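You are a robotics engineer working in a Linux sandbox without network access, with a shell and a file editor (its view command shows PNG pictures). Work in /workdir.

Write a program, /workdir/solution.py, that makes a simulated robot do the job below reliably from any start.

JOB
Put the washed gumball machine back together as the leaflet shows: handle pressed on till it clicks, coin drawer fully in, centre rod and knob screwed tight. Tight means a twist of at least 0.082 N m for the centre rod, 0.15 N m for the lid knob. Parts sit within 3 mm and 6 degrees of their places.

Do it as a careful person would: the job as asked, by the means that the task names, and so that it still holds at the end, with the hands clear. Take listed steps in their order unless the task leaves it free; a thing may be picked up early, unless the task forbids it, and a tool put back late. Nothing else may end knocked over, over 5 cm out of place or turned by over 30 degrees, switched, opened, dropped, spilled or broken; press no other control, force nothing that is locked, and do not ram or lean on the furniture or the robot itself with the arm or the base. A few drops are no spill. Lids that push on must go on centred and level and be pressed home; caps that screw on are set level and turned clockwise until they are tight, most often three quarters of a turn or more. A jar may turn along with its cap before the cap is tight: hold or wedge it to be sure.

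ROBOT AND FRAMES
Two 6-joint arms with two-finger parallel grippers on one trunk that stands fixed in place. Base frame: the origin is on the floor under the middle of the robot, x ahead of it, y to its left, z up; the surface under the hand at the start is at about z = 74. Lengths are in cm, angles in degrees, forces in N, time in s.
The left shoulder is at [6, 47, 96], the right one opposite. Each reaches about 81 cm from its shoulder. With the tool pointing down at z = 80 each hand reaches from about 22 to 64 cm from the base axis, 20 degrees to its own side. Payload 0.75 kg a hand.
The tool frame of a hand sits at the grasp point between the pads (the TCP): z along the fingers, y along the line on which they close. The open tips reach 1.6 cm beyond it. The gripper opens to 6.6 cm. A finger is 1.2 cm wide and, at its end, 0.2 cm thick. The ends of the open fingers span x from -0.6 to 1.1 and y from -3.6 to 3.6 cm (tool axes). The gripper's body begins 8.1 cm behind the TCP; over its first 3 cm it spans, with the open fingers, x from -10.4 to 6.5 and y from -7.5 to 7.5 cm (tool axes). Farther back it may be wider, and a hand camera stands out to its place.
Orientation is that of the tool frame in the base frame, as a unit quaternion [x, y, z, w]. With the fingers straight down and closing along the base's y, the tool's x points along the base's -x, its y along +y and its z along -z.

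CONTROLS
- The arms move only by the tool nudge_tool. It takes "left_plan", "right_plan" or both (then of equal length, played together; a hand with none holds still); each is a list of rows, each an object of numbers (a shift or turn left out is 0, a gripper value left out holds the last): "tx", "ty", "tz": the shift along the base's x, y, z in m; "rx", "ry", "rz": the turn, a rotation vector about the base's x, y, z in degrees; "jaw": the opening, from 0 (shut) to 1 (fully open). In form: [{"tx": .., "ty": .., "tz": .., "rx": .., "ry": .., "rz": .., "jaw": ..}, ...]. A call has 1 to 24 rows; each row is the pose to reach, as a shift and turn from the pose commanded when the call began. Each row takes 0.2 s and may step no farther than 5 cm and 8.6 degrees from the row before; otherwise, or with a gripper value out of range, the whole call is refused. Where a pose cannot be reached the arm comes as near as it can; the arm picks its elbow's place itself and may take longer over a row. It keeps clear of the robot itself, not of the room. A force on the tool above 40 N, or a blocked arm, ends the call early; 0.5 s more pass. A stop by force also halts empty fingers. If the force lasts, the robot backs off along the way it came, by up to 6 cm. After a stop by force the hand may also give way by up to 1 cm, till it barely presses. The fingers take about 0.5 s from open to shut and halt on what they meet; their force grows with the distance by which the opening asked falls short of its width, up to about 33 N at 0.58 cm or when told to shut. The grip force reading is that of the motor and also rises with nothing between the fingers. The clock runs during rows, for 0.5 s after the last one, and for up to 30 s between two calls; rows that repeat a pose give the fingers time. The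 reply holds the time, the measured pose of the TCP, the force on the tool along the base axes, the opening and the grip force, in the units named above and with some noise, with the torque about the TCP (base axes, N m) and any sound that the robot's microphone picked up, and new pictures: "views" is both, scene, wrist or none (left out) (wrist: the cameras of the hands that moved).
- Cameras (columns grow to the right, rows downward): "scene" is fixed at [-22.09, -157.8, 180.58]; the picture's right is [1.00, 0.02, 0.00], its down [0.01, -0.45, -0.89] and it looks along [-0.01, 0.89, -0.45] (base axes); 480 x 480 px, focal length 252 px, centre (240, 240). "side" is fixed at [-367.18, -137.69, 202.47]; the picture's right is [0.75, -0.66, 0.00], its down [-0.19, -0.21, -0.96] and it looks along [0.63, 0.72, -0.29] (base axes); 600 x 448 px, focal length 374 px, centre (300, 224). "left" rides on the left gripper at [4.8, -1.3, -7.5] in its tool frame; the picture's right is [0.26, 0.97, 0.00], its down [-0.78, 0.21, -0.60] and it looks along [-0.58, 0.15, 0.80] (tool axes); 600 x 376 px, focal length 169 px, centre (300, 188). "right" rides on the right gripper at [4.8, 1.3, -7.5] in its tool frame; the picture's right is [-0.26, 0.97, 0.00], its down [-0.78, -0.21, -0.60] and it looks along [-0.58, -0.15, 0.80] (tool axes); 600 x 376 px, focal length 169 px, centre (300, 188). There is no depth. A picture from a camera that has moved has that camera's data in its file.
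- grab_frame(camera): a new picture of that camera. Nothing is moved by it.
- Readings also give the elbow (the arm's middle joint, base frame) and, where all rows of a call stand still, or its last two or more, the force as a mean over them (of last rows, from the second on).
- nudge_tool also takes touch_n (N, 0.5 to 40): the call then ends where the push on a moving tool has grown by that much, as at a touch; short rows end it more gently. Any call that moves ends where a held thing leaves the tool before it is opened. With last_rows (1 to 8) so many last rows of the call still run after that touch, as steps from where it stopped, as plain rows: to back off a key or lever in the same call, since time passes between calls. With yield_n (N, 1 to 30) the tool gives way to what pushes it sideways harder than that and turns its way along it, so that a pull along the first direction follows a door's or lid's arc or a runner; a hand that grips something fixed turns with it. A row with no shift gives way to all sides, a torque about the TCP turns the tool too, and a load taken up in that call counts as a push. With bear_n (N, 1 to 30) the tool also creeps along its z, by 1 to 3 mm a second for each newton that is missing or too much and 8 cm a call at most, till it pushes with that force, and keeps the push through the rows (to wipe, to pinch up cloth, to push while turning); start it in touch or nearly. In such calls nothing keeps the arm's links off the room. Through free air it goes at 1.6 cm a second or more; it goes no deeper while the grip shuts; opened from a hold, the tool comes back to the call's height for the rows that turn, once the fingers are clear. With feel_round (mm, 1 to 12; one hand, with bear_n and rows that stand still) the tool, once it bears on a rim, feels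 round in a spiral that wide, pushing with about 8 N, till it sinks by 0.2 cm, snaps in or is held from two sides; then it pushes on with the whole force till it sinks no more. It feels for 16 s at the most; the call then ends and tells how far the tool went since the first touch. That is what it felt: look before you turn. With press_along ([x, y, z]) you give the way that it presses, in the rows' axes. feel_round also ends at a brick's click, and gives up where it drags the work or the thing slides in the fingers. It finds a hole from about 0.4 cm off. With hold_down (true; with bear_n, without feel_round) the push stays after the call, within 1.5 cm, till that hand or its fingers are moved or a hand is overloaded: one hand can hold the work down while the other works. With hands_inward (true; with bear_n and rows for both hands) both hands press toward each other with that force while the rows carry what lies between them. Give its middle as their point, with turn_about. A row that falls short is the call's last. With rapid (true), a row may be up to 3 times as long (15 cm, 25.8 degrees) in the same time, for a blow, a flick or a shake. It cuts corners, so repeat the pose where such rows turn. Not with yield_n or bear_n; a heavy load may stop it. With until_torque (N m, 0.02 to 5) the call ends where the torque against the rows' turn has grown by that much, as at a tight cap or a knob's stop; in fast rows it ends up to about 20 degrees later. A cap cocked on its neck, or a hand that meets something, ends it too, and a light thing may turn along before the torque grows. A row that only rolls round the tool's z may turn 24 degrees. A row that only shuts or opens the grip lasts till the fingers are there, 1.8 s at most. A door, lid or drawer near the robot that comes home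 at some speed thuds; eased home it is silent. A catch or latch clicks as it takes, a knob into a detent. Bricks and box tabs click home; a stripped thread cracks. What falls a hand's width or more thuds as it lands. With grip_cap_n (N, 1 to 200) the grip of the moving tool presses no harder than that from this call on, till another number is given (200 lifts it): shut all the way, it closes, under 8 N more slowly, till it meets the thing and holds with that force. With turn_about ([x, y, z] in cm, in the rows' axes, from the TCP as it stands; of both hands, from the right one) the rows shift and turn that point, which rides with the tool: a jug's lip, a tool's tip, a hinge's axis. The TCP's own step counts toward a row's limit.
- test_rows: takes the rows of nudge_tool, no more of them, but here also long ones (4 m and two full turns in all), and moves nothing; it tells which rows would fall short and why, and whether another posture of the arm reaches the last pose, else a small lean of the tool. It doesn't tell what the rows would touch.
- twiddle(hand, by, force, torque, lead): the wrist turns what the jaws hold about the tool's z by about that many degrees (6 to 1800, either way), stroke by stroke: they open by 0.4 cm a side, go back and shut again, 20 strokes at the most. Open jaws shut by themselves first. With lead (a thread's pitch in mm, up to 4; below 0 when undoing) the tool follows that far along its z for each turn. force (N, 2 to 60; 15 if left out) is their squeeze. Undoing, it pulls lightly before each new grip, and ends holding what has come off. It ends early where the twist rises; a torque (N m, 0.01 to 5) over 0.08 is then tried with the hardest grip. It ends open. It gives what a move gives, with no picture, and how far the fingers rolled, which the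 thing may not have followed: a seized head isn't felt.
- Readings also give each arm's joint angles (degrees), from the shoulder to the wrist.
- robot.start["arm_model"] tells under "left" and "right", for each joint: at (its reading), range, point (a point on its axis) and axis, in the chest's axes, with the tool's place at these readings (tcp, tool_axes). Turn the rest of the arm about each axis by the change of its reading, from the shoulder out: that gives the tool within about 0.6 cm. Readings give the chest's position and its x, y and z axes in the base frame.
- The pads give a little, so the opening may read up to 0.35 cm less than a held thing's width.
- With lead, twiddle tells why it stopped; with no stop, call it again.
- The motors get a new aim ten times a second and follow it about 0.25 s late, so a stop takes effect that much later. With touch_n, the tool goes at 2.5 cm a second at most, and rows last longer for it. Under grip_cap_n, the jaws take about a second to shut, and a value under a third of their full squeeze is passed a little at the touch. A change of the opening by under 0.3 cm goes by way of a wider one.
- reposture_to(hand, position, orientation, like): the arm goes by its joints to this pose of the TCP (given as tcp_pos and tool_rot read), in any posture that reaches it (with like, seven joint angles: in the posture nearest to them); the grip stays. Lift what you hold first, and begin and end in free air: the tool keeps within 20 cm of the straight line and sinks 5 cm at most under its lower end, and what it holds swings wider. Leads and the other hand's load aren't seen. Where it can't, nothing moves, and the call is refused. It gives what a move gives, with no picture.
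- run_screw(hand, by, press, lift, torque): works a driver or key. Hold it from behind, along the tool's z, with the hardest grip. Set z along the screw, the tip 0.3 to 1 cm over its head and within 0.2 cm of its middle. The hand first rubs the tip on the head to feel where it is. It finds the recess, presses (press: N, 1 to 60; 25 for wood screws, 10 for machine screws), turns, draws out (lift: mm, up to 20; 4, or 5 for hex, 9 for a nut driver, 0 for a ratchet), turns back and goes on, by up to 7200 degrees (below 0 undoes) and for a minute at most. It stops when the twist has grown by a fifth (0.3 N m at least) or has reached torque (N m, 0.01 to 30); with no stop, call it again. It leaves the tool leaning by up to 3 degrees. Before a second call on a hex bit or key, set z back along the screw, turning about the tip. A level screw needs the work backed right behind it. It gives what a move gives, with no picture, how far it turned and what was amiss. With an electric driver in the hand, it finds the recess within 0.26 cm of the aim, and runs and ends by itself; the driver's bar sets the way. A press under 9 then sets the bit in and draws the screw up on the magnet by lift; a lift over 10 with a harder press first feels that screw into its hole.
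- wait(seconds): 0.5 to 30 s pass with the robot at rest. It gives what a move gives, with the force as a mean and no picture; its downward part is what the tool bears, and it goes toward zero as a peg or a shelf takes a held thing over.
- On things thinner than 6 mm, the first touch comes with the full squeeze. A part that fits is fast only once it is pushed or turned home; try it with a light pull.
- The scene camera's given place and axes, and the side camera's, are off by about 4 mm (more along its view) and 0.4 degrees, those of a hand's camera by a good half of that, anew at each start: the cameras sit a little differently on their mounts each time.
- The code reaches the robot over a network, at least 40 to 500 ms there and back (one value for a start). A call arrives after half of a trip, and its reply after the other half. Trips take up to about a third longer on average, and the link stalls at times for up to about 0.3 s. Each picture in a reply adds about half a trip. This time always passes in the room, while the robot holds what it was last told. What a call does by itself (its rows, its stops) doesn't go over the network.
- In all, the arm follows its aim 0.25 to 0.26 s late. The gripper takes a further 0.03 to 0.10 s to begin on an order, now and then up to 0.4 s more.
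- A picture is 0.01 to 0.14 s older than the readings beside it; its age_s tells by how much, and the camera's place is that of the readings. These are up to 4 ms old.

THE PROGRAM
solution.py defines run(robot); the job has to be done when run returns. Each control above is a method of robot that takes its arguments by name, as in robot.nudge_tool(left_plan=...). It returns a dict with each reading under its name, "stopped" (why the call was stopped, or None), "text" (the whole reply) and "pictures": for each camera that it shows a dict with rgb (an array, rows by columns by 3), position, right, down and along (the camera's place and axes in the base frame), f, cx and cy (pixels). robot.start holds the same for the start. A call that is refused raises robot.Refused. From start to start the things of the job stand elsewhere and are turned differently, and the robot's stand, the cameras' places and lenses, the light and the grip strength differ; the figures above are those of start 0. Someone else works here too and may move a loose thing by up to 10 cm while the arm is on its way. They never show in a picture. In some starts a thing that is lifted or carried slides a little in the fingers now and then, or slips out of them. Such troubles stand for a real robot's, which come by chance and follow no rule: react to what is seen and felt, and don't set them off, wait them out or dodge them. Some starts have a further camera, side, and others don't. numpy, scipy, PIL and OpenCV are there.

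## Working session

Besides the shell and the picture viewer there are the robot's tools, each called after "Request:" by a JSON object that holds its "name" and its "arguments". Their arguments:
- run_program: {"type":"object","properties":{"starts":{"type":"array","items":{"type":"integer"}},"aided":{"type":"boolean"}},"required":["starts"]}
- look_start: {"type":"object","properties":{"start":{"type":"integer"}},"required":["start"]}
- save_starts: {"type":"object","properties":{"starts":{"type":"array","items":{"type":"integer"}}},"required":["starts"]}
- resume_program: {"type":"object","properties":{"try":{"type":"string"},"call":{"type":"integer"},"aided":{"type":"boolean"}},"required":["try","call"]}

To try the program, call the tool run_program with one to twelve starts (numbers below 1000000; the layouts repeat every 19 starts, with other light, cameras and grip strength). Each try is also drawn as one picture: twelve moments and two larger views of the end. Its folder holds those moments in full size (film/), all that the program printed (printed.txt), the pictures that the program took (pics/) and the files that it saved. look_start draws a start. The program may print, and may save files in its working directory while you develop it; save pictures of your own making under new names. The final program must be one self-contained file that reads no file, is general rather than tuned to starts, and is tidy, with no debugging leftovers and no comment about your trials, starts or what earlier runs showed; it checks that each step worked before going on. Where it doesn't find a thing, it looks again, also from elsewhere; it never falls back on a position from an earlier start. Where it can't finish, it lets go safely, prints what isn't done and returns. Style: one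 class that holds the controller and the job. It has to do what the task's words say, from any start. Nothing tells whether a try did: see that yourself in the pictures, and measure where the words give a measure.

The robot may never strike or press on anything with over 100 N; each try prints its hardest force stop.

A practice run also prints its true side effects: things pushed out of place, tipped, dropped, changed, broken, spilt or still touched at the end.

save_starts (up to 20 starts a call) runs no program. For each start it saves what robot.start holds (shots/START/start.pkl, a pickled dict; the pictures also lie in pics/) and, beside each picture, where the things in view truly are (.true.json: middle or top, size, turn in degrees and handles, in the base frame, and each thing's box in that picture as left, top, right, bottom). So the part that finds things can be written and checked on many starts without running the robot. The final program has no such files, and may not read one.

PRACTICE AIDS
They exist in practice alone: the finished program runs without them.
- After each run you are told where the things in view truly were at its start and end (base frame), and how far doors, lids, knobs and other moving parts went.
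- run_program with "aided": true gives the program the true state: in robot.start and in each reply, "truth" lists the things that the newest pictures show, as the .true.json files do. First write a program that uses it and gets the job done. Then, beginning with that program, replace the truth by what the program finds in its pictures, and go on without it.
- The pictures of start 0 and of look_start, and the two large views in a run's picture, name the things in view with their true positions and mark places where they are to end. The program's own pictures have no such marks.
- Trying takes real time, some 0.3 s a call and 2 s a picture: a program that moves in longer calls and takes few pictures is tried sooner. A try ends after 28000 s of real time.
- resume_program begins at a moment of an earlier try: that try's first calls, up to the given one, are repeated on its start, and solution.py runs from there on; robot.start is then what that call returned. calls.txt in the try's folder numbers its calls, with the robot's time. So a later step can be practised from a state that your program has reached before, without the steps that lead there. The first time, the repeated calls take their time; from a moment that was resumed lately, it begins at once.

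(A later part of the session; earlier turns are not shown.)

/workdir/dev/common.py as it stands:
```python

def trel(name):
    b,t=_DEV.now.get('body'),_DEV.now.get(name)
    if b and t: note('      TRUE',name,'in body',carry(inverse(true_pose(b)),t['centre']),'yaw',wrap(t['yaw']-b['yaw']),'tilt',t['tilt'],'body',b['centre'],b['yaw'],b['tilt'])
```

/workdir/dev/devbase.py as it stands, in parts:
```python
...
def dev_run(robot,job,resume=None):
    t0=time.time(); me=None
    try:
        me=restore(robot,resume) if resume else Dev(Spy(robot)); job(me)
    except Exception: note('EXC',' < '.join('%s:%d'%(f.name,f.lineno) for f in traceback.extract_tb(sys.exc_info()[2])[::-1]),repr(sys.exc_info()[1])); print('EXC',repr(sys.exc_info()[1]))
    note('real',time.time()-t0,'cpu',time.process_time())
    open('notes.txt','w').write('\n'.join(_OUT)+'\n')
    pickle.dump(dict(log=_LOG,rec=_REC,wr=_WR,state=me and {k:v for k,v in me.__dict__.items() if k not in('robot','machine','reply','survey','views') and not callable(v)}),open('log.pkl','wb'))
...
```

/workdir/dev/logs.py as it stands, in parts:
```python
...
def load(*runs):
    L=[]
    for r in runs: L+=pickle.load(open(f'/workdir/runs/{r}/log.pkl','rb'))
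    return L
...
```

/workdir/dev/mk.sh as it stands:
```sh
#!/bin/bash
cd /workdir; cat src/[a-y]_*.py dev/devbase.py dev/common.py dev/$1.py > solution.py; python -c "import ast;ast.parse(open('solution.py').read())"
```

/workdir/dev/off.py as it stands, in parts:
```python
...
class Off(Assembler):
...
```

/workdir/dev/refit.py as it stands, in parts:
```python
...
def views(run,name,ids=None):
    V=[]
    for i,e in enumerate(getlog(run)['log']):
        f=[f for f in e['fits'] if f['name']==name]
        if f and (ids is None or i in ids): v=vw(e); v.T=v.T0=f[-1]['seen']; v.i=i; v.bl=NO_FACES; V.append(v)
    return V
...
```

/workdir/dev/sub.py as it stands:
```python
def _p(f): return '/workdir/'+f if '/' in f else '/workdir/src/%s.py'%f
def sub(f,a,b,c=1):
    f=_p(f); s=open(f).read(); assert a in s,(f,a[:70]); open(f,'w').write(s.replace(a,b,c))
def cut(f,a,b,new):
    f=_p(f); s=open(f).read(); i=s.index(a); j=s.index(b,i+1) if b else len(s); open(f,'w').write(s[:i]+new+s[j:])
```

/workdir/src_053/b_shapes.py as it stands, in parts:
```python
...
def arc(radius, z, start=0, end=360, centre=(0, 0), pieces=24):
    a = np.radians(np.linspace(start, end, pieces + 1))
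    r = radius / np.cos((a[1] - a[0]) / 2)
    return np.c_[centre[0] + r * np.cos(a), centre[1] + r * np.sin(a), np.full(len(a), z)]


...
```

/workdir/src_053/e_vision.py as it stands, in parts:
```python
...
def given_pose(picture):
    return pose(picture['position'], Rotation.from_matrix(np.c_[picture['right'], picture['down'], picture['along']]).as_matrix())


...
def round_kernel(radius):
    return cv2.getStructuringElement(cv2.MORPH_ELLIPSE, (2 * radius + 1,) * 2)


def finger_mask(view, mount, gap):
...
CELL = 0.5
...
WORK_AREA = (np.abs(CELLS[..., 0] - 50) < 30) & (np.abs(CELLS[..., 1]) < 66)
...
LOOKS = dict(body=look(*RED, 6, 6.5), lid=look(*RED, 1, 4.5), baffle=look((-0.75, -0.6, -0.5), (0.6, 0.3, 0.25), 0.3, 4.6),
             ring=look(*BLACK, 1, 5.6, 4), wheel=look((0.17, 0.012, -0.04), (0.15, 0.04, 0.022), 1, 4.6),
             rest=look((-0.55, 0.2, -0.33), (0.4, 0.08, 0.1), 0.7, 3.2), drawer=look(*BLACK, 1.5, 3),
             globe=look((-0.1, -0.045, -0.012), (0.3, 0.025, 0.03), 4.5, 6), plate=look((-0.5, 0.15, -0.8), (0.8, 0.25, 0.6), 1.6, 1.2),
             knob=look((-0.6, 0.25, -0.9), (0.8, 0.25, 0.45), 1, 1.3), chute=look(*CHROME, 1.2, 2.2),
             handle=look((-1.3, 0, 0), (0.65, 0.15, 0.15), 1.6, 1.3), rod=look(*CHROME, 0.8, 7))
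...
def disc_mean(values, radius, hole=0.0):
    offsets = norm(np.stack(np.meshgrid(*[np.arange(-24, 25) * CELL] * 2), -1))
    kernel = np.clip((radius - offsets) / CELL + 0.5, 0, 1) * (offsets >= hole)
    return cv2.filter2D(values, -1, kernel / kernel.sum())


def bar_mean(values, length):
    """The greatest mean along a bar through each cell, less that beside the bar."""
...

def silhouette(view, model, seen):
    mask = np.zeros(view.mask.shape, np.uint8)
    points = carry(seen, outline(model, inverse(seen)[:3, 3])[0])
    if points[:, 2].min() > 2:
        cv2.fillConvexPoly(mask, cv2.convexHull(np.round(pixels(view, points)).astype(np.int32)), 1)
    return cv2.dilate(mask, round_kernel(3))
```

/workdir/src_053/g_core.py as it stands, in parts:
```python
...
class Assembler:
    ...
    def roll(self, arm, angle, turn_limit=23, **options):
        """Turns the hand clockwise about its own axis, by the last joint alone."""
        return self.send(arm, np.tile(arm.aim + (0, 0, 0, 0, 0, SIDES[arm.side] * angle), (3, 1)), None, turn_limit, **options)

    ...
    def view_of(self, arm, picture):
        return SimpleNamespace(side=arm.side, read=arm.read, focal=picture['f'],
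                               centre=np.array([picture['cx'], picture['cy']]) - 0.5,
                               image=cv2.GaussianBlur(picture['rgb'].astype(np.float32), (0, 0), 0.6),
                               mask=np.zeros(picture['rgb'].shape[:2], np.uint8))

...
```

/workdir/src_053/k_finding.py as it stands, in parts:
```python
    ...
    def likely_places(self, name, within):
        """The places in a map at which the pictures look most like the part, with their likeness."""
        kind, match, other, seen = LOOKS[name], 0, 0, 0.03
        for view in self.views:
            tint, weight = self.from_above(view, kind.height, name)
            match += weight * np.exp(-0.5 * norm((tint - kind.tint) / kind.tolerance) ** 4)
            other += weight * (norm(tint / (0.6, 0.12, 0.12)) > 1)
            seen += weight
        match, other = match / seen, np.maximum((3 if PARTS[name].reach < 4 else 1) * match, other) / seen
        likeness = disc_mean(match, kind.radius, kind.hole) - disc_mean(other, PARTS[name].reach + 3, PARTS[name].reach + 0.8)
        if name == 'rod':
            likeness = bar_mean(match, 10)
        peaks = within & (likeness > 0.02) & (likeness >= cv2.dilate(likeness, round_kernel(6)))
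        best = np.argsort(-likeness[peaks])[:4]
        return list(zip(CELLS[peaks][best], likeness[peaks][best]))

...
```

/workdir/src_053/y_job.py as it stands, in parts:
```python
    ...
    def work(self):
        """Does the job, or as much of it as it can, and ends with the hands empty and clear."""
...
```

```bash
cd /workdir; export OMP_NUM_THREADS=1; grep -n "^def arc" -A5 src/*.py; grep -n "^CELL " src/*.py; python - <<'E'
exec(open('/workdir/dev/sub.py').read())
sub('e_vision','''def silhouette(view''','''def wheel_holes(brightness, seen):
    """How clearly three dark holes lie round each cell; in glare, little else of the white wheel shows."""
    dark = np.clip(disc_mean(brightness, 2, 1.3) - disc_mean(brightness, 0.9), 0, 0.4) * seen
    around_cell = [np.roll(dark, np.round(point[:2] / CELL).astype(int), (0, 1)) for point in arc(3, 0, pieces=36)[:36]]
    return np.reshape(around_cell, (3, 12, *dark.shape)).min(0).max(0)


def silhouette(view''')
sub('k_finding','''        kind, match, other, seen = LOOKS[name], 0, 0, 0.03
''','''        kind, match, other, holes, seen = LOOKS[name], 0, 0, 0, 0.03
''')
sub('k_finding','''            seen += weight
        match, other =''','''            seen += weight
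            if name == 'wheel':
                holes += weight * cv2.dilate(wheel_holes(tint[..., 0], weight > 0), round_kernel(2))
        match, other =''')
sub('k_finding','''            likeness = bar_mean(match, 10)
''','''            likeness = bar_mean(match, 10)
        if name == 'wheel':
            likeness = np.maximum(likeness, 0) + disc_mean(holes / seen, 1)
''')
E
cat dev/off.py; cat > dev/xv.py <<'E'
def job(me):
    n=[0]; rep=me.report
    def report(t):
        rep(t); n[0]+=1
        if n[0]>(0 if not hasattr(me,'table_room') else 5): raise KeyError('enough')
    me.report=report
    me.work()
def run(robot): dev_run(robot,job)
E
cat > /tmp/w118b.py <<'E'
exec(open('/workdir/dev/off.py').read())
import json,glob,time
me=Off(SimpleNamespace(start=pickle.load(open('/workdir/shots/0/start.pkl','rb'))))
me.camera=lambda v:v.cam
for run in sorted(glob.glob('runs/053_*')):
  me.views=[]
  for f in sorted(glob.glob(run+'/pics/*t.json'))[2:14]:
    p=json.load(open(f)); side=f.split('_')[-1][:-5]; arm=me.arms[side]
    v=me.view_of(arm,dict(p,rgb=cv2.imread(f[:-4]+'png')[...,::-1])); v.mask=finger_mask(v,arm.mount,0); v.cam=given_pose(p); me.views.append(v)
  t=time.time()
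  print(run,[(p[:2].round(1).tolist(),round(float(l),2)) for p,l in me.likely_places('wheel',WORK_AREA)],round(time.time()-t,1))
  print('    globe',[(p[:2].round(1).tolist(),round(float(l),2)) for p,l in me.likely_places('globe',WORK_AREA)],'clipped',np.mean([(v.image.min(2)>250).mean() for v in me.views if v.side=='left']).round(2),np.mean([(v.image.min(2)>250).mean() for v in me.views if v.side=='right']).round(2))
E
python /tmp/w118b.py
```

```text
src/b_shapes.py:42:def arc(radius, z, start=0, end=360, centre=(0, 0), pieces=24):
src/b_shapes.py-43-    a = np.radians(np.linspace(start, end, pieces + 1))
src/b_shapes.py-44-    r = radius / np.cos((a[1] - a[0]) / 2)
src/b_shapes.py-45-    return np.c_[centre[0] + r * np.cos(a), centre[1] + r * np.sin(a), np.full(len(a), z)]
src/b_shapes.py-46-
src/b_shapes.py-47-
src/e_vision.py:184:CELL = 0.5
# offline stand-in: the program's state with the logged survey pictures
import sys,time,pickle,glob
exec(compile(''.join(open(f).read() for f in sorted(glob.glob('/workdir/src/[a-y]_*.py'))),'all','exec'))
sys.path.insert(0,'/workdir/dev'); from show import sheet
np.set_printoptions(precision=2, suppress=True, linewidth=220)
NAMES={'gumball machine body':'body','coin drawer':'drawer','gumball chute':'chute','coin plate':'plate','turning handle':'handle','dispensing wheel':'wheel','baffle plate':'baffle','centre rod':'rod','globe ring':'ring','gumball globe':'globe','globe lid':'lid','lid knob':'knob','rod rest':'rest','leaflet':'leaflet'}
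def true_pose(t):
    n=NAMES.get(t['name'],t['name'])
    return pose((t['centre'][0],t['centre'][1],t['foot_top_z'][0]))@spin(Z,t['yaw'])@shift(0,.4*(n=='body'))
class Off(Assembler):
    def find_mount(s,arm,p): pass
def offline(n,count=12,run='02[67]'):
    D=pickle.load(open(glob.glob(f'/workdir/runs/{run}_start{n}/log.pkl')[0],'rb'))
    me=Off(SimpleNamespace(start=pickle.load(open('/workdir/shots/0/start.pkl','rb')))); T={}
    for side,arm in me.arms.items(): arm.mount=D['state']['arms'][side].mount
    for e in D['log'][:count]:
        arm=me.arms[e['side']]; arm.read=e['read']; arm.gap=e['gap']
        v=me.view_of(arm,dict(f=e['f'],cx=e['centre'][0]+.5,cy=e['centre'][1]+.5,rgb=cv2.imdecode(e['rgb'],1)))
        v.mask=finger_mask(v,arm.mount,arm.gap); me.views.append(v); T.update(e['truth'])
    return me,TTraceback (most recent call last):
  File "/tmp/w118b.py", line 9, in <module>
    v=me.view_of(arm,dict(p,rgb=cv2.imread(f[:-4]+'png')[...,::-1])); v.mask=finger_mask(v,arm.mount,0); v.cam=given_pose(p); me.views.append(v)
                                                                                           ^^^^^^^^^
AttributeError: 'types.SimpleNamespace' object has no attribute 'mount'
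```

```bash
cd /workdir; export OMP_NUM_THREADS=1; sed -i "s|^me.camera=lambda|D=pickle.load(open('runs/052_start90/log.pkl','rb'))\nfor s,a in me.arms.items(): a.mount=D['state']['arms'][s].mount\nme.camera=lambda|" /tmp/w118b.py; python /tmp/w118b.py
```

```text
runs/053_start118 [([38.5, 57.0], 0.36), ([31.5, -2.0], 0.18), ([77.5, -16.0], 0.16), ([77.5, -4.0], 0.14)] 0.3
    globe [([48.5, 24.0], 0.29)] clipped 0.27 0.0
runs/053_start119 [([41.5, 6.0], 0.77), ([70.0, 54.5], 0.19), ([61.5, 51.5], 0.19), ([67.5, -43.5], 0.18)] 0.3
    globe [([58.0, 5.5], 0.51)] clipped 0.01 0.0
runs/053_start120 [([38.0, 9.0], 0.34), ([72.5, 56.5], 0.32), ([46.0, -6.0], 0.31), ([65.5, 48.0], 0.22)] 0.3
    globe [([61.5, 13.0], 0.56), ([43.5, -41.5], 0.02)] clipped 0.0 0.0
runs/053_start121 [([36.5, 17.5], 0.88), ([71.5, 59.5], 0.25), ([64.0, -2.5], 0.22), ([25.5, 17.5], 0.2)] 0.3
    globe [([58.0, 10.5], 0.44), ([28.5, 44.0], 0.02)] clipped 0.0 0.0
runs/053_start122 [([49.5, -10.0], 0.27), ([77.0, 56.0], 0.26), ([52.5, 6.5], 0.2), ([26.5, 11.5], 0.2)] 0.3
    globe [([74.0, 10.0], 0.63)] clipped 0.0 0.01
runs/053_start123 [([30.5, 12.0], 0.84), ([62.5, 54.5], 0.25), ([55.0, -17.5], 0.2), ([53.0, 51.0], 0.19)] 0.3
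    globe [([59.5, 1.0], 0.67)] clipped 0.0 0.0
runs/053_start124 [([29.5, 13.0], 0.64), ([58.5, 63.0], 0.31), ([38.5, 0.0], 0.19), ([67.0, -65.5], 0.17)] 0.3
    globe [([54.0, 19.0], 0.47), ([38.5, 23.5], 0.04), ([63.0, 39.0], 0.03)] clipped 0.0 0.0
runs/053_start126 [([38.5, -1.0], 0.26), ([23.0, -20.5], 0.21), ([69.5, -15.5], 0.19), ([65.5, -13.0], 0.17)] 0.3
    globe [([58.5, 5.0], 0.54), ([23.5, -11.0], 0.28), ([78.0, 2.0], 0.03)] clipped 0.0 0.0
runs/053_start127 [([44.5, 7.5], 0.42), ([43.5, -7.0], 0.32), ([45.5, -3.5], 0.31), ([43.0, -1.0], 0.3)] 0.3
    globe [([63.5, 3.5], 0.33)] clipped 0.0 0.0
runs/053_start128 [([49.5, 18.5], 0.78), ([26.5, 11.5], 0.29), ([46.5, -5.5], 0.23), ([23.5, -1.0], 0.22)] 0.3
    globe [([68.0, 14.5], 0.71), ([40.5, -30.5], 0.04), ([45.5, 20.5], 0.03), ([39.0, 21.0], 0.02)] clipped 0.0 0.0
runs/053_start129 [([43.5, 15.5], 0.74), ([63.5, 51.5], 0.28), ([52.5, -45.5], 0.17), ([51.0, -22.5], 0.17)] 0.3
    globe [([52.5, -1.5], 0.53)] clipped 0.0 0.0
runs/053_start130 [([49.5, 11.5], 0.94), ([24.0, 8.5], 0.25), ([29.5, 11.5], 0.19), ([56.5, 61.0], 0.17)] 0.3
    globe [([63.5, 9.5], 0.61), ([25.5, -22.0], 0.03)] clipped 0.0 0.0
```

```bash
cd /workdir; export OMP_NUM_THREADS=1; python - <<'E'
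exec(open('/workdir/dev/sub.py').read())
sub('e_vision','''    dark = np.clip(disc_mean(brightness, 2, 1.3) - disc_mean(brightness, 0.9), 0, 0.4) * seen
''','''    rim = disc_mean(brightness, 2.2, 1.4)
    dark = np.clip(rim - disc_mean(brightness, 0.9), 0, 0.4) * (seen & (rim > -0.2))
''')
E
python /tmp/w118b.py | grep -v globe; dev/mk.sh xv
```

```text
runs/053_start118 [([38.5, 57.0], 0.36), ([69.0, 23.0], 0.07), ([72.5, 14.0], 0.06), ([52.5, 4.0], 0.04)] 0.4
runs/053_start119 [([41.5, 6.0], 0.76), ([33.5, -19.0], 0.06), ([59.5, 9.0], 0.04), ([55.5, 7.5], 0.03)] 0.4
runs/053_start120 [([38.0, 9.0], 0.35), ([65.0, 7.5], 0.03), ([77.0, -2.5], 0.03), ([68.5, 12.0], 0.03)] 0.4
runs/053_start121 [([36.5, 17.5], 0.88), ([47.5, -3.5], 0.07), ([40.0, -0.5], 0.05)] 0.4
runs/053_start122 [([52.5, 6.5], 0.21), ([79.0, 12.5], 0.05), ([75.5, 3.5], 0.03), ([39.0, -11.0], 0.03)] 0.4
runs/053_start123 [([30.5, 12.0], 0.84), ([75.5, 7.0], 0.15), ([73.0, -4.5], 0.1), ([70.5, 2.5], 0.08)] 0.4
runs/053_start124 [([29.5, 13.0], 0.65), ([73.5, 10.5], 0.1), ([70.5, 13.5], 0.1), ([75.5, -16.0], 0.09)] 0.4
runs/053_start126 [([39.0, -1.0], 0.23), ([59.5, 49.0], 0.15), ([26.5, 50.0], 0.13), ([78.5, -40.5], 0.11)] 0.4
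runs/053_start127 [([44.5, 7.5], 0.42), ([32.0, -25.5], 0.06), ([72.5, 0.5], 0.03), ([55.5, -45.5], 0.03)] 0.4
runs/053_start128 [([49.5, 18.5], 0.78), ([73.5, 16.5], 0.05), ([70.0, 8.5], 0.04), ([79.5, 3.0], 0.02)] 0.4
runs/053_start129 [([43.5, 15.5], 0.74), ([79.5, 13.5], 0.07), ([79.0, 8.0], 0.06), ([74.5, -16.5], 0.05)] 0.4
runs/053_start130 [([49.5, 11.5], 0.94), ([77.5, 14.5], 0.1), ([77.0, 9.0], 0.08), ([78.0, -8.0], 0.05)] 0.4
```

Request:
{"name": "save_starts", "arguments": {"starts": [1000,1001,1002,1003,1004,1005,1006,1007,1008,1009,1010,1011,1012,1013,1014,1015,1016,1017,1018,1019]}}

```text
shots/1000: start.pkl, pics/000_scene.true.json, pics/000_right.true.json, pics/000_left.true.json, pics/000_side.true.json
shots/1001: start.pkl, pics/000_scene.true.json, pics/000_right.true.json, pics/000_left.true.json, pics/000_side.true.json
shots/1002: start.pkl, pics/000_scene.true.json, pics/000_right.true.json, pics/000_left.true.json, pics/000_side.true.json
shots/1003: start.pkl, pics/000_scene.true.json, pics/000_right.true.json, pics/000_left.true.json, pics/000_side.true.json
shots/1004: start.pkl, pics/000_scene.true.json, pics/000_right.true.json, pics/000_left.true.json, pics/000_side.true.json
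shots/1005: start.pkl, pics/000_scene.true.json, pics/000_right.true.json, pics/000_left.true.json, pics/000_side.true.json
shots/1006: start.pkl, pics/000_scene.true.json, pics/000_right.true.json, pics/000_left.true.json, pics/000_side.true.json
shots/1007: start.pkl, pics/000_scene.true.json, pics/000_right.true.json, pics/000_left.true.json, pics/000_side.true.json
shots/1008: start.pkl, pics/000_scene.true.json, pics/000_right.true.json, pics/000_left.true.json, pics/000_side.true.json
shots/1009: start.pkl, pics/000_scene.true.json, pics/000_right.true.json, pics/000_left.true.json, pics/000_side.true.json
shots/1010: start.pkl, pics/000_scene.true.json, pics/000_right.true.json, pics/000_left.true.json, pics/000_side.true.json
shots/1011: start.pkl, pics/000_scene.true.json, pics/000_right.true.json, pics/000_left.true.json, pics/000_side.true.json
shots/1012: start.pkl, pics/000_scene.true.json, pics/000_right.true.json, pics/000_left.true.json, pics/000_side.true.json
shots/1013: start.pkl, pics/000_scene.true.json, pics/000_right.true.json, pics/000_left.true.json, pics/000_side.true.json
shots/1014: start.pkl, pics/000_scene.true.json, pics/000_right.true.json, pics/000_left.true.json, pics/000_side.true.json
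shots/1015: start.pkl, pics/000_scene.true.json, pics/000_right.true.json, pics/000_left.true.json, pics/000_side.true.json
shots/1016: start.pkl, pics/000_scene.true.json, pics/000_right.true.json, pics/000_left.true.json, pics/000_side.true.json
shots/1017: start.pkl, pics/000_scene.true.json, pics/000_right.true.json, pics/000_left.true.json, pics/000_side.true.json
shots/1018: start.pkl, pics/000_scene.true.json, pics/000_right.true.json, pics/000_left.true.json, pics/000_side.true.json
shots/1019: start.pkl, pics/000_scene.true.json, pics/000_right.true.json, pics/000_left.true.json, pics/000_side.true.json
```

```bash
cd /workdir; ls shots | wc -l
```

```text
39
```

```bash
cd /workdir; export OMP_NUM_THREADS=1; python - <<'E'
import glob,cv2,numpy as np,re
rows={}
for f in glob.glob('shots/*/pics/000_*t.png')+glob.glob('runs/*/pics/000_*t.png'):
    n=int(re.search(r'(\d+)/pics',f).group(1)); side=f.split('_')[-1][:-4]
    if (n,side) in rows or 'runs/051' in f: continue
    im=cv2.imread(f).astype('f4'); g=im.mean(2)
    lap=cv2.Laplacian(g,cv2.CV_32F)
    rows[n,side]=((im.min(2)>249).mean(),(im.max(2)>252).mean(),np.percentile(g,75),np.median(np.abs(lap[g>np.median(g)])),np.percentile(np.abs(lap),99)/np.percentile(g,75))
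print(len(rows))
for k,name,sg in((0,'clip all',-1),(1,'clip any',-1),(2,'dark',1),(3,'noise',-1),(4,'blur',1)):
    print(name,[(n,s[0],round(float(v[k]),2)) for (n,s),v in sorted(rows.items(),key=lambda r:sg*r[1][k])[:12]])
E
```

```text
128
clip all [(118, 'l', 0.12), (111, 'l', 0.05), (1005, 'l', 0.03), (14, 'l', 0.03), (114, 'l', 0.03), (125, 'l', 0.02), (1002, 'l', 0.01), (1019, 'l', 0.01), (90, 'l', 0.01), (17, 'l', 0.01), (107, 'l', 0.0), (130, 'l', 0.0)]
clip any [(118, 'l', 0.22), (14, 'l', 0.08), (111, 'l', 0.07), (114, 'l', 0.07), (107, 'l', 0.05), (125, 'l', 0.04), (1005, 'l', 0.04), (117, 'r', 0.04), (17, 'l', 0.03), (2, 'l', 0.03), (120, 'r', 0.03), (130, 'l', 0.02)]
dark [(0, 'r', 118.33), (12, 'r', 118.33), (124, 'r', 118.33), (1007, 'r', 120.67), (116, 'r', 120.67), (115, 'r', 122.67), (1007, 'l', 123.67), (0, 'l', 127.0), (1014, 'r', 127.0), (16, 'r', 131.33), (1006, 'r', 132.33), (108, 'l', 132.33)]
noise [(121, 'r', 3.33), (8, 'l', 3.33), (13, 'l', 3.33), (17, 'l', 3.33), (114, 'l', 3.33), (126, 'l', 3.33), (5, 'r', 3.0), (3, 'l', 3.0), (8, 'r', 3.0), (116, 'l', 3.0), (128, 'l', 3.0), (125, 'l', 3.0)]
blur [(1007, 'r', 0.21), (121, 'l', 0.21), (124, 'r', 0.21), (116, 'r', 0.22), (126, 'r', 0.22), (7, 'l', 0.24), (1000, 'l', 0.24), (9, 'l', 0.24), (1008, 'r', 0.24), (4, 'l', 0.26), (1015, 'r', 0.27), (11, 'l', 0.28)]
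```

Request:
{"name": "run_program", "arguments": {"starts": [118,1005,1007,1011], "aided": true}}

```text
start 118: the program ran to its end; ended at 1422 s after 693 calls; force stops 1, the hardest at 40 N; side effects: none; picture: runs/055_start118/film.png
truly, at the start (base frame, cm): gumball machine body middle [27.2, 0.5, 78.5], turned -161.0 degrees; coin drawer middle [33.1, 16.5, 75.3], turned 70.0 degrees; gumball chute middle [44.2, 41.3, 75.7], turned 118.0 degrees; coin plate middle [34.4, -26.1, 74.8], turned 55.0 degrees; dispensing wheel middle [38.9, 55.2, 75.0], turned -83.0 degrees; baffle plate middle [52.8, -27.8, 74.7], turned 163.0 degrees; globe ring middle [65.7, 36.8, 74.8], turned -76.0 degrees; gumball globe middle [48.2, 23.5, 79.0], turned 57.0 degrees; globe lid middle [30.5, 38.3, 75.1], turned -163.0 degrees; turning handle middle [42.7, 2.9, 75.2], turned 167.0 degrees; centre rod middle [40.3, -16.9, 81.9], turned -69.0 degrees; lid knob middle [47.6, -16.9, 74.9], turned -110.0 degrees; rod rest middle [40.3, -16.9, 75.5], turned -69.0 degrees
truly, at the end (base frame, cm): gumball machine body middle [29.5, 2.9, 78.5], turned 104.0 degrees; coin drawer middle [28.2, 6.7, 75.9], turned 103.0 degrees; gumball chute middle [36.0, 4.4, 76.3], turned 104.0 degrees; coin plate middle [35.3, 4.3, 80.4], turned 104.0 degrees; dispensing wheel middle [29.1, 2.9, 81.2], turned -16.0 degrees; baffle plate middle [29.2, 2.9, 82.9], turned 104.0 degrees; globe ring middle [29.1, 2.8, 83.4], turned -114.0 degrees; gumball globe middle [29.2, 2.8, 88.3], turned 63.0 degrees; globe lid middle [29.1, 2.8, 93.7], turned -78.0 degrees; turning handle middle [36.4, 4.6, 79.5], turned -76.0 degrees; centre rod middle [29.1, 2.8,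 88.6], turned 138.0 degrees

start 1005: the program ran to its end; ended at 1624 s after 752 calls; force stops 1, the hardest at 40 N; side effects: none; picture: runs/055_start1005/film.png
truly, at the start (base frame, cm): gumball machine body middle [67.2, -11.8, 78.5], turned 47.0 degrees; coin drawer middle [61.9, -47.8, 75.3], turned 180.0 degrees; gumball chute middle [52.5, -19.6, 75.7], turned 118.0 degrees; coin plate middle [34.3, -26.5, 74.8], turned -156.0 degrees; dispensing wheel middle [46.8, 5.7, 75.0], turned 75.0 degrees; baffle plate middle [48.0, -34.2, 74.7], turned 24.0 degrees; globe ring middle [54.1, 28.2, 74.8], turned 111.0 degrees; gumball globe middle [61.9, 8.9, 79.0], turned -103.0 degrees; globe lid middle [35.8, 22.0, 75.1], turned -46.0 degrees; turning handle middle [45.9, -18.3, 75.2], turned 36.0 degrees; centre rod middle [61.2, -35.0, 81.9], turned -72.0 degrees; lid knob middle [32.9, -4.6, 74.9], turned 26.0 degrees; rod rest middle [61.2, -35.0, 75.5], turned -72.0 degrees
truly, at the end (base frame, cm): gumball machine body middle [34.7, -7.8, 78.5], turned -100.0 degrees; coin drawer middle [34.5, -11.7, 75.9], turned -100.0 degrees; coin plate middle [28.8, -6.7, 80.4], turned -100.0 degrees; dispensing wheel middle [35.1, -7.9, 81.2], turned 139.0 degrees; baffle plate middle [35.1, -7.8, 82.9], turned 80.0 degrees; globe ring middle [35.1, -7.9, 83.4], turned 14.0 degrees; gumball globe middle [35.1, -7.9, 88.3], turned -149.0 degrees; globe lid middle [35.1, -7.9, 93.7], turned 33.0 degrees; centre rod middle [35.1, -7.9, 88.6], turned 112.0 degrees; lid knob middle [35.1, -7.9, 95.8], turned -162.0 degrees; folded teal t-shirt middle [42.1, 54.0, 77.1], turned -89.0 degrees; folded teal t-shirt middle [42.0,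 53.2, 75.0], turned -91.0 degrees
T275 the body is not where it was

start 1007: the program ran to its end; ended at 1810 s after 822 calls; force stops 0; side effects: none; picture: runs/055_start1007/film.png
truly, at the start (base frame, cm): gumball machine body middle [43.9, -4.8, 78.5], turned -8.0 degrees; coin drawer middle [36.2, -29.2, 75.3], turned -167.0 degrees; gumball chute middle [62.3, 0.1, 75.7], turned 102.0 degrees; coin plate middle [45.8, -16.7, 74.8], turned -74.0 degrees; dispensing wheel middle [36.5, 14.1, 75.0], turned -152.0 degrees; baffle plate middle [61.0, -30.3, 74.7], turned 98.0 degrees; globe ring middle [58.9, 29.9, 74.8], turned 136.0 degrees; gumball globe middle [55.9, 14.1, 79.0], turned 1.0 degrees; globe lid middle [37.7, 40.3, 75.1], turned 162.0 degrees; turning handle middle [62.7, -18.0, 75.2], turned 129.0 degrees; centre rod middle [47.3, -26.9, 81.9], turned -68.0 degrees; lid knob middle [53.7, -7.2, 74.9], turned 40.0 degrees; rod rest middle [47.3, -26.9, 75.5], turned -68.0 degrees
truly, at the end (base frame, cm): gumball machine body middle [33.9, -4.9, 78.5], turned 24.0 degrees; coin drawer middle [37.6, -2.9, 75.9], turned 24.0 degrees; gumball chute middle [36.7, -10.9, 76.3], turned 24.0 degrees; coin plate middle [36.4, -10.3, 80.4], turned 24.0 degrees; dispensing wheel middle [33.8, -4.5, 81.2], turned 144.0 degrees; baffle plate middle [33.7, -4.5, 82.9], turned -157.0 degrees; globe ring middle [33.8, -4.4, 83.4], turned 117.0 degrees; gumball globe middle [33.8, -4.5, 88.3], turned -133.0 degrees; globe lid middle [33.8, -4.5, 93.7], turned -153.0 degrees; turning handle middle [36.8, -11.3, 79.5], turned 24.0 degrees; centre rod middle [33.8, -4.5, 88.6], turned 10.0 degrees; lid knob middle [33.8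, -4.5, 95.8], turned -86.0 degrees; folded teal t-shirt middle [42.1, 64.0, 77.1], turned -89.0 degrees
T145 the body is not where it was
T508 there is no room to fit the chute

start 1011: the program ran to its end; ended at 1662 s after 743 calls; force stops 0; side effects: none; picture: runs/055_start1011/film.png
truly, at the start (base frame, cm): gumball machine body middle [27.2, 0.5, 78.5], turned -161.0 degrees; coin drawer middle [33.1, 16.5, 75.3], turned 70.0 degrees; gumball chute middle [44.2, 41.3, 75.7], turned 118.0 degrees; coin plate middle [34.4, -26.1, 74.8], turned 55.0 degrees; dispensing wheel middle [38.9, 55.2, 75.0], turned -83.0 degrees; baffle plate middle [52.8, -27.8, 74.7], turned 163.0 degrees; globe ring middle [65.7, 36.8, 74.8], turned -76.0 degrees; gumball globe middle [48.2, 23.5, 79.0], turned 57.0 degrees; globe lid middle [30.5, 38.3, 75.1], turned -163.0 degrees; turning handle middle [42.7, 2.9, 75.2], turned 167.0 degrees; centre rod middle [40.3, -16.9, 81.9], turned -69.0 degrees; lid knob middle [47.6, -16.9, 74.9], turned -110.0 degrees; rod rest middle [40.3, -16.9, 75.5], turned -69.0 degrees
truly, at the end (base frame, cm): gumball machine body middle [28.4, 8.0, 78.5], turned 116.0 degrees; coin drawer middle [26.3, 11.5, 75.9], turned 115.0 degrees; coin plate middle [33.8, 10.6, 80.4], turned 116.0 degrees; dispensing wheel middle [28.0, 7.8, 81.2], turned -5.0 degrees; baffle plate middle [28.0, 7.9, 82.9], turned 115.0 degrees; globe ring middle [28.0, 7.9, 83.4], turned -104.0 degrees; gumball globe middle [28.1, 7.9, 88.3], turned 15.0 degrees; globe lid middle [28.0, 7.8, 93.7], turned 8.0 degrees; turning handle middle [34.7, 11.1, 79.5], turned 116.0 degrees; lid knob middle [28.0, 7.9, 95.8], turned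 81.0 degrees
```

```bash
cd /workdir; for s in 118 1005 1007 1011; do echo == $s; grep -E "TRUE .* in body|stopped|TROUBLE" runs/055_start$s/notes.txt | cut -c1-170; done; for s in 118 1005; do grep -v -E "head pan|   fit |examine" runs/055_start$s/notes.txt | grep -B4 -A3 stopped | cut -c1-200; done; ls runs/055_start118/film
```

```text
== 118
[311 c135 p44]       TRUE drawer in body [3.86 0.13 1.9 ] yaw 0.00 tilt 0 body [29.9, 4.0, 78.5] 53.00 0
[418 c194 p61]       TRUE chute in body [ 0.   -7.05  2.3 ] yaw 0.00 tilt 1 body [30.5, 3.6, 78.5] 135.00 0
[537 c252 p76]       TRUE plate in body [-0.07 -6.41  6.4 ] yaw -1.00 tilt 91 body [30.5, 3.6, 78.5] 135.00 0
[606 c285 p85]       TRUE handle in body [-0.02 -7.47  5.5 ] yaw -180.00 tilt 91 body [30.5, 3.6, 78.5] 134.00 0
[662 c321 p95]       TRUE wheel in body [0.06 0.1  7.2 ] yaw -119.00 tilt 0 body [30.5, 3.6, 78.5] 134.00 0
[729 c354 p104]       TRUE baffle in body [ 0.14 -0.11  8.9 ] yaw 0.00 tilt 0 body [30.5, 3.6, 78.5] 134.00 0
[969 c463 p120]   <nudge_tool> stopped in row 13 (left hand): the torque grew by the amount asked; the commanded pose is now the measured one
[988 c474 p121]   <nudge_tool> stopped in row 4 (left hand): the torque grew by the amount asked; the commanded pose is now the measured one
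[996 c479 p122]       TRUE rod in body [ 0.    0.05 14.6 ] yaw 34.00 tilt 0 body [28.3, 3.8, 78.5] 117.00 0
[1053 c507 p131]       TRUE ring in body [-0.13  0.    9.4 ] yaw 143.00 tilt 0 body [28.3, 3.8, 78.5] 117.00 0
[1112 c536 p140]       TRUE globe in body [ 0.09  0.   14.3 ] yaw -41.00 tilt 0 body [28.3, 3.8, 78.5] 117.00 0
[1171 c569 p149]       TRUE lid in body [-0.13  0.   19.7 ] yaw 178.00 tilt 0 body [28.3, 3.8, 78.5] 117.00 0
[1236 c598 p154]   <nudge_tool> stopped in row 8 (right hand): the force on the tool passed its limit at 40 N ; the commanded pose is now the measured one
[1345 c647 p158]   <nudge_tool> stopped in row 9 (right hand): the torque grew by the amount asked; the commanded pose is now the measured one
[1368 c660 p159]   <nudge_tool> stopped in row 2 (right hand): the torque grew by the amount asked; the commanded pose is now the measured one
[1386 c673 p160]   <nudge_tool> stopped in row 3 (right hand): the torque grew by the amount asked; the commanded pose is now the measured one
[1405 c686 p161]   <nudge_tool> stopped in row 4 (right hand): the torque grew by the amount asked; the commanded pose is now the measured one
[1412 c691 p162]       TRUE knob in body [-0.    0.01 21.8 ] yaw 173.00 tilt 0 body [29.5, 2.9, 78.5] 104.00 0
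== 1005
[272 c107 p33]   <nudge_tool> stopped in row 7 (right hand): the force on the tool passed its limit at 40 N ; the commanded pose is now the measured one
[275 c108 p34] TROUBLE the body is not where it was lose < lose < sight < drag < drag
[459 c202 p61]       TRUE drawer in body [3.89 0.07 1.9 ] yaw 0.00 tilt 0 body [46.9, -7.9, 78.5] -91.00 0
[534 c243 p73]       TRUE chute in body [-0.08 -7.    2.3 ] yaw 0.00 tilt 1 body [46.9, -7.9, 78.5] -91.00 0
[601 c277 p83]       TRUE plate in body [ 0.01 -6.3   6.4 ] yaw 0.00 tilt 91 body [46.9, -7.9, 78.5] -92.00 0
[698 c325 p92]       TRUE handle in body [ 0.02 -7.4   5.5 ] yaw -180.00 tilt 91 body [47.0, -8.0, 78.5] -91.00 0
[855 c401 p113]       TRUE wheel in body [0.08 0.   7.2 ] yaw -121.00 tilt 0 body [34.3, -7.2, 78.5] -93.00 0
[911 c429 p122]       TRUE baffle in body [-0.03  0.1   8.9 ] yaw -180.00 tilt 0 body [34.3, -7.2, 78.5] -93.00 0
[1118 c516 p134]   <nudge_tool> stopped in row 9 (right hand): the torque grew by the amount asked; the commanded pose is now the measured one
[1136 c526 p135]   <nudge_tool> stopped in row 4 (right hand): the torque grew by the amount asked; the commanded pose is now the measured one
[1144 c531 p136]       TRUE rod in body [-0.03 -0.   14.6 ] yaw -148.00 tilt 0 body [34.4, -7.4, 78.5] -95.00 0
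[1226 c570 p146]       TRUE ring in body [0.06 0.01 9.4 ] yaw 115.00 tilt 0 body [34.4, -7.4, 78.5] -95.00 0
[1306 c605 p155]       TRUE globe in body [ 0.07 -0.09 14.3 ] yaw -49.00 tilt 0 body [34.4, -7.4, 78.5] -95.00 0
[1374 c642 p164]       TRUE lid in body [-0.13 -0.11 19.7 ] yaw 134.00 tilt 0 body [34.4, -7.4, 78.5] -95.00 0
[1548 c712 p173]   <nudge_tool> stopped in row 14 (right hand): the torque grew by the amount asked; the commanded pose is now the measured one
[1568 c722 p174]   <nudge_tool> stopped in row 2 (right hand): the torque grew by the amount asked; the commanded pose is now the measured one
[1588 c735 p175]   <nudge_tool> stopped in row 2 (right hand): the torque grew by the amount asked; the commanded pose is now the measured one
[1603 c745 p176]   <nudge_tool> stopped in row 11 (right hand): the torque grew by the amount asked; the commanded pose is now the measured one
[1614 c750 p177]       TRUE knob in body [ 0.03  0.01 21.8 ] yaw -62.00 tilt 0 body [34.7, -7.8, 78.5] -100.00 0
== 1007
[145 c43 p15] TROUBLE the body is not where it was lose < lose < sight < calibrate < persist
[417 c159 p46]       TRUE drawer in body [ 3.97 -0.09  1.9 ] yaw 0.00 tilt 0 body [33.6, -7.3, 78.5] 68.00 0
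[508 c200 p55] TROUBLE there is no room to fit the chute fetch < fetch < bring_in < install < install
[694 c294 p81]       TRUE chute in body [ 0.06 -7.11  2.3 ] yaw 0.00 tilt 1 body [34.0, -4.4, 78.5] 28.00 0
[812 c356 p97]       TRUE plate in body [ 0.07 -6.44  6.4 ] yaw 0.00 tilt 91 body [34.0, -4.4, 78.5] 28.00 0
[935 c416 p111]       TRUE handle in body [ 0.09 -7.47  5.5 ] yaw 0.00 tilt 91 body [34.0, -4.4, 78.5] 28.00 0
[1006 c456 p121]       TRUE wheel in body [ 0.05 -0.09  7.2 ] yaw 120.00 tilt 0 body [34.0, -4.4, 78.5] 28.00 0
[1074 c491 p129]       TRUE baffle in body [0.1 0.  8.9] yaw -179.00 tilt 0 body [34.0, -4.4, 78.5] 28.00 0
[1287 c572 p141]   <nudge_tool> stopped in row 7 (right hand): the torque grew by the amount asked; the commanded pose is now the measured one
[1306 c583 p142]   <nudge_tool> stopped in row 3 (right hand): the torque grew by the amount asked; the commanded pose is now the measured one
[1314 c588 p143]       TRUE rod in body [ 0.03  0.05 14.6 ] yaw -14.00 tilt 0 body [33.8, -4.4, 78.5] 31.00 0
[1402 c629 p154]       TRUE ring in body [-0.02 -0.04  9.4 ] yaw 94.00 tilt 0 body [33.8, -4.4, 78.5] 31.00 0
[1466 c658 p163]       TRUE globe in body [ 0.09  0.13 14.3 ] yaw -158.00 tilt 0 body [33.8, -4.4, 78.5] 31.00 0
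[1532 c693 p172]       TRUE lid in body [-0.02 -0.04 19.7 ] yaw -177.00 tilt 0 body [33.8, -4.4, 78.5] 31.00 0
[1727 c777 p186]   <nudge_tool> stopped in row 11 (right hand): the torque grew by the amount asked; the commanded pose is now the measured one
[1751 c789 p187]   <nudge_tool> stopped in row 2 (right hand): the torque grew by the amount asked; the commanded pose is now the measured one
[1771 c802 p188]   <nudge_tool> stopped in row 3 (right hand): the torque grew by the amount asked; the commanded pose is now the measured one
[1792 c815 p189]   <nudge_tool> stopped in row 3 (right hand): the torque grew by the amount asked; the commanded pose is now the measured one
[1800 c820 p190]       TRUE knob in body [ 0.07  0.01 21.8 ] yaw -110.00 tilt 0 body [33.9, -4.9, 78.5] 24.00 0
== 1011
[405 c148 p45]       TRUE drawer in body [ 3.81 -0.08  1.9 ] yaw 0.00 tilt 0 body [30.1, 3.7, 78.5] 52.00 0
[548 c224 p69]       TRUE chute in body [-0.04 -7.06  2.3 ] yaw 0.00 tilt 1 body [30.9, 7.2, 78.5] 139.00 0
[663 c283 p84]       TRUE plate in body [ 0.01 -6.35  6.4 ] yaw 0.00 tilt 91 body [31.0, 7.2, 78.5] 139.00 0
[773 c337 p98]       TRUE handle in body [-0.01 -7.41  5.5 ] yaw 0.00 tilt 91 body [31.0, 7.1, 78.5] 138.00 0
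[835 c370 p108]       TRUE wheel in body [-0.05 -0.04  7.2 ] yaw -120.00 tilt 0 body [31.0, 7.1, 78.5] 138.00 0
[902 c400 p116]       TRUE baffle in body [ 0.09 -0.05  8.9 ] yaw 0.00 tilt 0 body [31.0, 7.1, 78.5] 138.00 0
[1132 c497 p132]   <nudge_tool> stopped in row 11 (left hand): the torque grew by the amount asked; the commanded pose is now the measured one
[1153 c508 p133]   <nudge_tool> stopped in row 9 (left hand): the torque grew by the amount asked; the commanded pose is now the measured one
[1164 c513 p134]       TRUE rod in body [ 0.01 -0.04 14.6 ] yaw 34.00 tilt 0 body [29.6, 7.3, 78.5] 126.00 0
[1239 c548 p143]       TRUE ring in body [ 0.01 -0.04  9.4 ] yaw 141.00 tilt 0 body [29.6, 7.3, 78.5] 126.00 0
[1300 c577 p152]       TRUE globe in body [ 0.15 -0.02 14.3 ] yaw -101.00 tilt 0 body [29.6, 7.3, 78.5] 126.00 0
[1370 c614 p161]       TRUE lid in body [ 0.07  0.04 19.7 ] yaw -108.00 tilt 0 body [29.6, 7.3, 78.5] 126.00 0
[1588 c701 p175]   <nudge_tool> stopped in row 13 (left hand): the torque grew by the amount asked; the commanded pose is now the measured one
[1610 c713 p176]   <nudge_tool> stopped in row 2 (left hand): the torque grew by the amount asked; the commanded pose is now the measured one
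[1628 c725 p177]   <nudge_tool> stopped in row 2 (left hand): the torque grew by the amount asked; the commanded pose is now the measured one
[1646 c736 p178]   <nudge_tool> stopped in row 4 (left hand): the torque grew by the amount asked; the commanded pose is now the measured one
[1653 c741 p179]       TRUE knob in body [ 0.09  0.   21.8 ] yaw -35.00 tilt 0 body [28.4, 8.0, 78.5] 116.00 0
[874 c423 p116]     stroke True 297.30 z 18.52 gap 1.14
[898 c433 p117]     stroke True 296.57 z 18.59 gap 1.14
[926 c445 p118]     stroke True 297.80 z 18.47 gap 1.12
[949 c454 p119]     stroke True 297.20 z 18.58 gap 1.11
[969 c463 p120]   <nudge_tool> stopped in row 13 (left hand): the torque grew by the amount asked; the commanded pose is now the measured one
[972 c463 p120]     stroke False 252.40 z 18.58 gap 1.12
[973 c464 p120]     roll 0 {} True 0.17 gap 1.12 m -0.07
[988 c474 p121]   <nudge_tool> stopped in row 4 (left hand): the torque grew by the amount asked; the commanded pose is now the measured one
[990 c474 p121]     roll 25 {'until_torque': 0.14} False 1.60 gap 1.15 m -0.01
[996 c479 p122]   inspected rod [ 0.06 -0.07 -0.06 -0.38 -0.3   1.44]
[996 c479 p122]       TRUE rod in body [ 0.    0.05 14.6 ] yaw 34.00 tilt 0 body [28.3, 3.8, 78.5] 117.00 0
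--
[1171 c569 p149]   take knob right lean 0.00 cost 6.60
[1195 c579 p151]     gap 2.40 of 2.56
[1197 c581 p152]   fetched knob hold [-0.1   0.02 -0.03 -0.35 -0.16 -0.05]
[1234 c596 p154]     stroke True 331.01 z 23.03 gap 2.40
[1236 c598 p154]   <nudge_tool> stopped in row 8 (right hand): the force on the tool passed its limit at 40 N ; the commanded pose is now the measured one
[1266 c611 p155]     stroke True 299.70 z 23.06 gap 2.51
[1296 c623 p156]     stroke True 299.91 z 22.60 gap 2.51
[1323 c635 p157]     stroke True 298.94 z 23.06 gap 2.47
[1345 c647 p158]   <nudge_tool> stopped in row 9 (right hand): the torque grew by the amount asked; the commanded pose is now the measured one
[1349 c647 p158]     stroke False 228.11 z 22.92 gap 2.52
[1350 c648 p158]     roll 45 {} True 43.90 gap 2.30 m 0.11
[1368 c660 p159]   <nudge_tool> stopped in row 2 (right hand): the torque grew by the amount asked; the commanded pose is now the measured one
[1369 c660 p159]     stroke False 1.88 z 22.92 gap 2.57
[1370 c661 p159]     roll 45 {} True 43.01 gap 2.49 m 0.27
[1386 c673 p160]   <nudge_tool> stopped in row 3 (right hand): the torque grew by the amount asked; the commanded pose is now the measured one
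[1387 c673 p160]     stroke False 3.12 z 23.17 gap 2.54
[1389 c674 p160]     roll 45 {} True 43.61 gap 2.50 m 0.17
[1405 c686 p161]   <nudge_tool> stopped in row 4 (right hand): the torque grew by the amount asked; the commanded pose is now the measured one
[1406 c686 p161]     roll 25 {'until_torque': 0.16} False 1.08 gap 2.48 m -0.26
[1412 c691 p162]   inspected knob [-0.   -0.01 -0.04  0.13  0.59 -0.03]
[1412 c691 p162]       TRUE knob in body [-0.    0.01 21.8 ] yaw 173.00 tilt 0 body [29.5, 2.9, 78.5] 104.00 0
[222 c86 p29]    truth body [57.8, -10.2, 78.5] yaw 45.00 tilt 0 [74.0, 83.0]
[222 c86 p29] DRAG right [50.99 -8.66] -72.26 20.69
[222 c86 p29]   take body right lean -25.00 cost 20.69
[251 c98 p31]     gap 0.73 of 0.70
[272 c107 p33]   <nudge_tool> stopped in row 7 (right hand): the force on the tool passed its limit at 40 N ; the commanded pose is now the measured one
[275 c108 p34]   gaps [2.75, 0.0]
[275 c108 p34] TROUBLE the body is not where it was lose < lose < sight < drag < drag
[281 c112 p34] FIND body
--
[1030 c481 p130]     stroke True 299.68 z 18.53 gap 1.11
[1055 c489 p131]     stroke True 299.76 z 18.52 gap 1.10
[1077 c497 p132]     stroke True 299.78 z 18.51 gap 1.08
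[1102 c508 p133]     stroke True 299.30 z 18.58 gap 1.10
[1118 c516 p134]   <nudge_tool> stopped in row 9 (right hand): the torque grew by the amount asked; the commanded pose is now the measured one
[1121 c516 p134]     stroke False 223.91 z 18.57 gap 1.11
[1122 c517 p134]     roll 0 {} True 0.42 gap 1.11 m -0.12
[1136 c526 p135]   <nudge_tool> stopped in row 4 (right hand): the torque grew by the amount asked; the commanded pose is now the measured one
[1137 c526 p135]     roll 25 {'until_torque': 0.14} False 1.70 gap 1.08 m -0.06
[1144 c531 p136]   inspected rod [-0.06  0.04  0.01  0.29  0.29 -0.43]
[1144 c531 p136]       TRUE rod in body [-0.03 -0.   14.6 ] yaw -148.00 tilt 0 body [34.4, -7.4, 78.5] -95.00 0
--
[1437 c666 p169]     stroke True 292.51 z 22.97 gap 2.40
[1470 c680 p170]     stroke True 299.94 z 22.95 gap 2.46
[1497 c690 p171]     stroke True 300.11 z 22.85 gap 2.44
[1524 c700 p172]     stroke True 299.13 z 22.91 gap 2.46
[1548 c712 p173]   <nudge_tool> stopped in row 14 (right hand): the torque grew by the amount asked; the commanded pose is now the measured one
[1553 c712 p173]     stroke False 270.11 z 23.03 gap 2.49
[1554 c713 p173]     roll 38.69 {} True 37.26 gap 2.50 m 0.28
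[1568 c722 p174]   <nudge_tool> stopped in row 2 (right hand): the torque grew by the amount asked; the commanded pose is now the measured one
[1570 c722 p174]     stroke False 1.53 z 23.00 gap 2.46
[1571 c723 p174]     roll 45 {} True 43.99 gap 2.50 m 0.17
[1588 c735 p175]   <nudge_tool> stopped in row 2 (right hand): the torque grew by the amount asked; the commanded pose is now the measured one
[1589 c735 p175]     stroke False 1.88 z 23.00 gap 2.51
[1591 c736 p175]     roll 45 {} True 43.30 gap 2.51 m 0.33
[1603 c745 p176]   <nudge_tool> stopped in row 11 (right hand): the torque grew by the amount asked; the commanded pose is now the measured one
[1607 c745 p176]     roll 25 {'until_torque': 0.16} False 8.58 gap 2.50 m -0.22
[1614 c750 p177]   inspected knob [-0.01 -0.    0.03  0.12  0.38  0.02]
[1614 c750 p177]       TRUE knob in body [ 0.03  0.01 21.8 ] yaw -62.00 tilt 0 body [34.7, -7.8, 78.5] -100.00 0
00_0s.png
01_40s.png
02_106s.png
03_158s.png
04_234s.png
05_328s.png
06_511s.png
07_709s.png
08_922s.png
09_1084s.png
10_1270s.png
11_1422s.png
```

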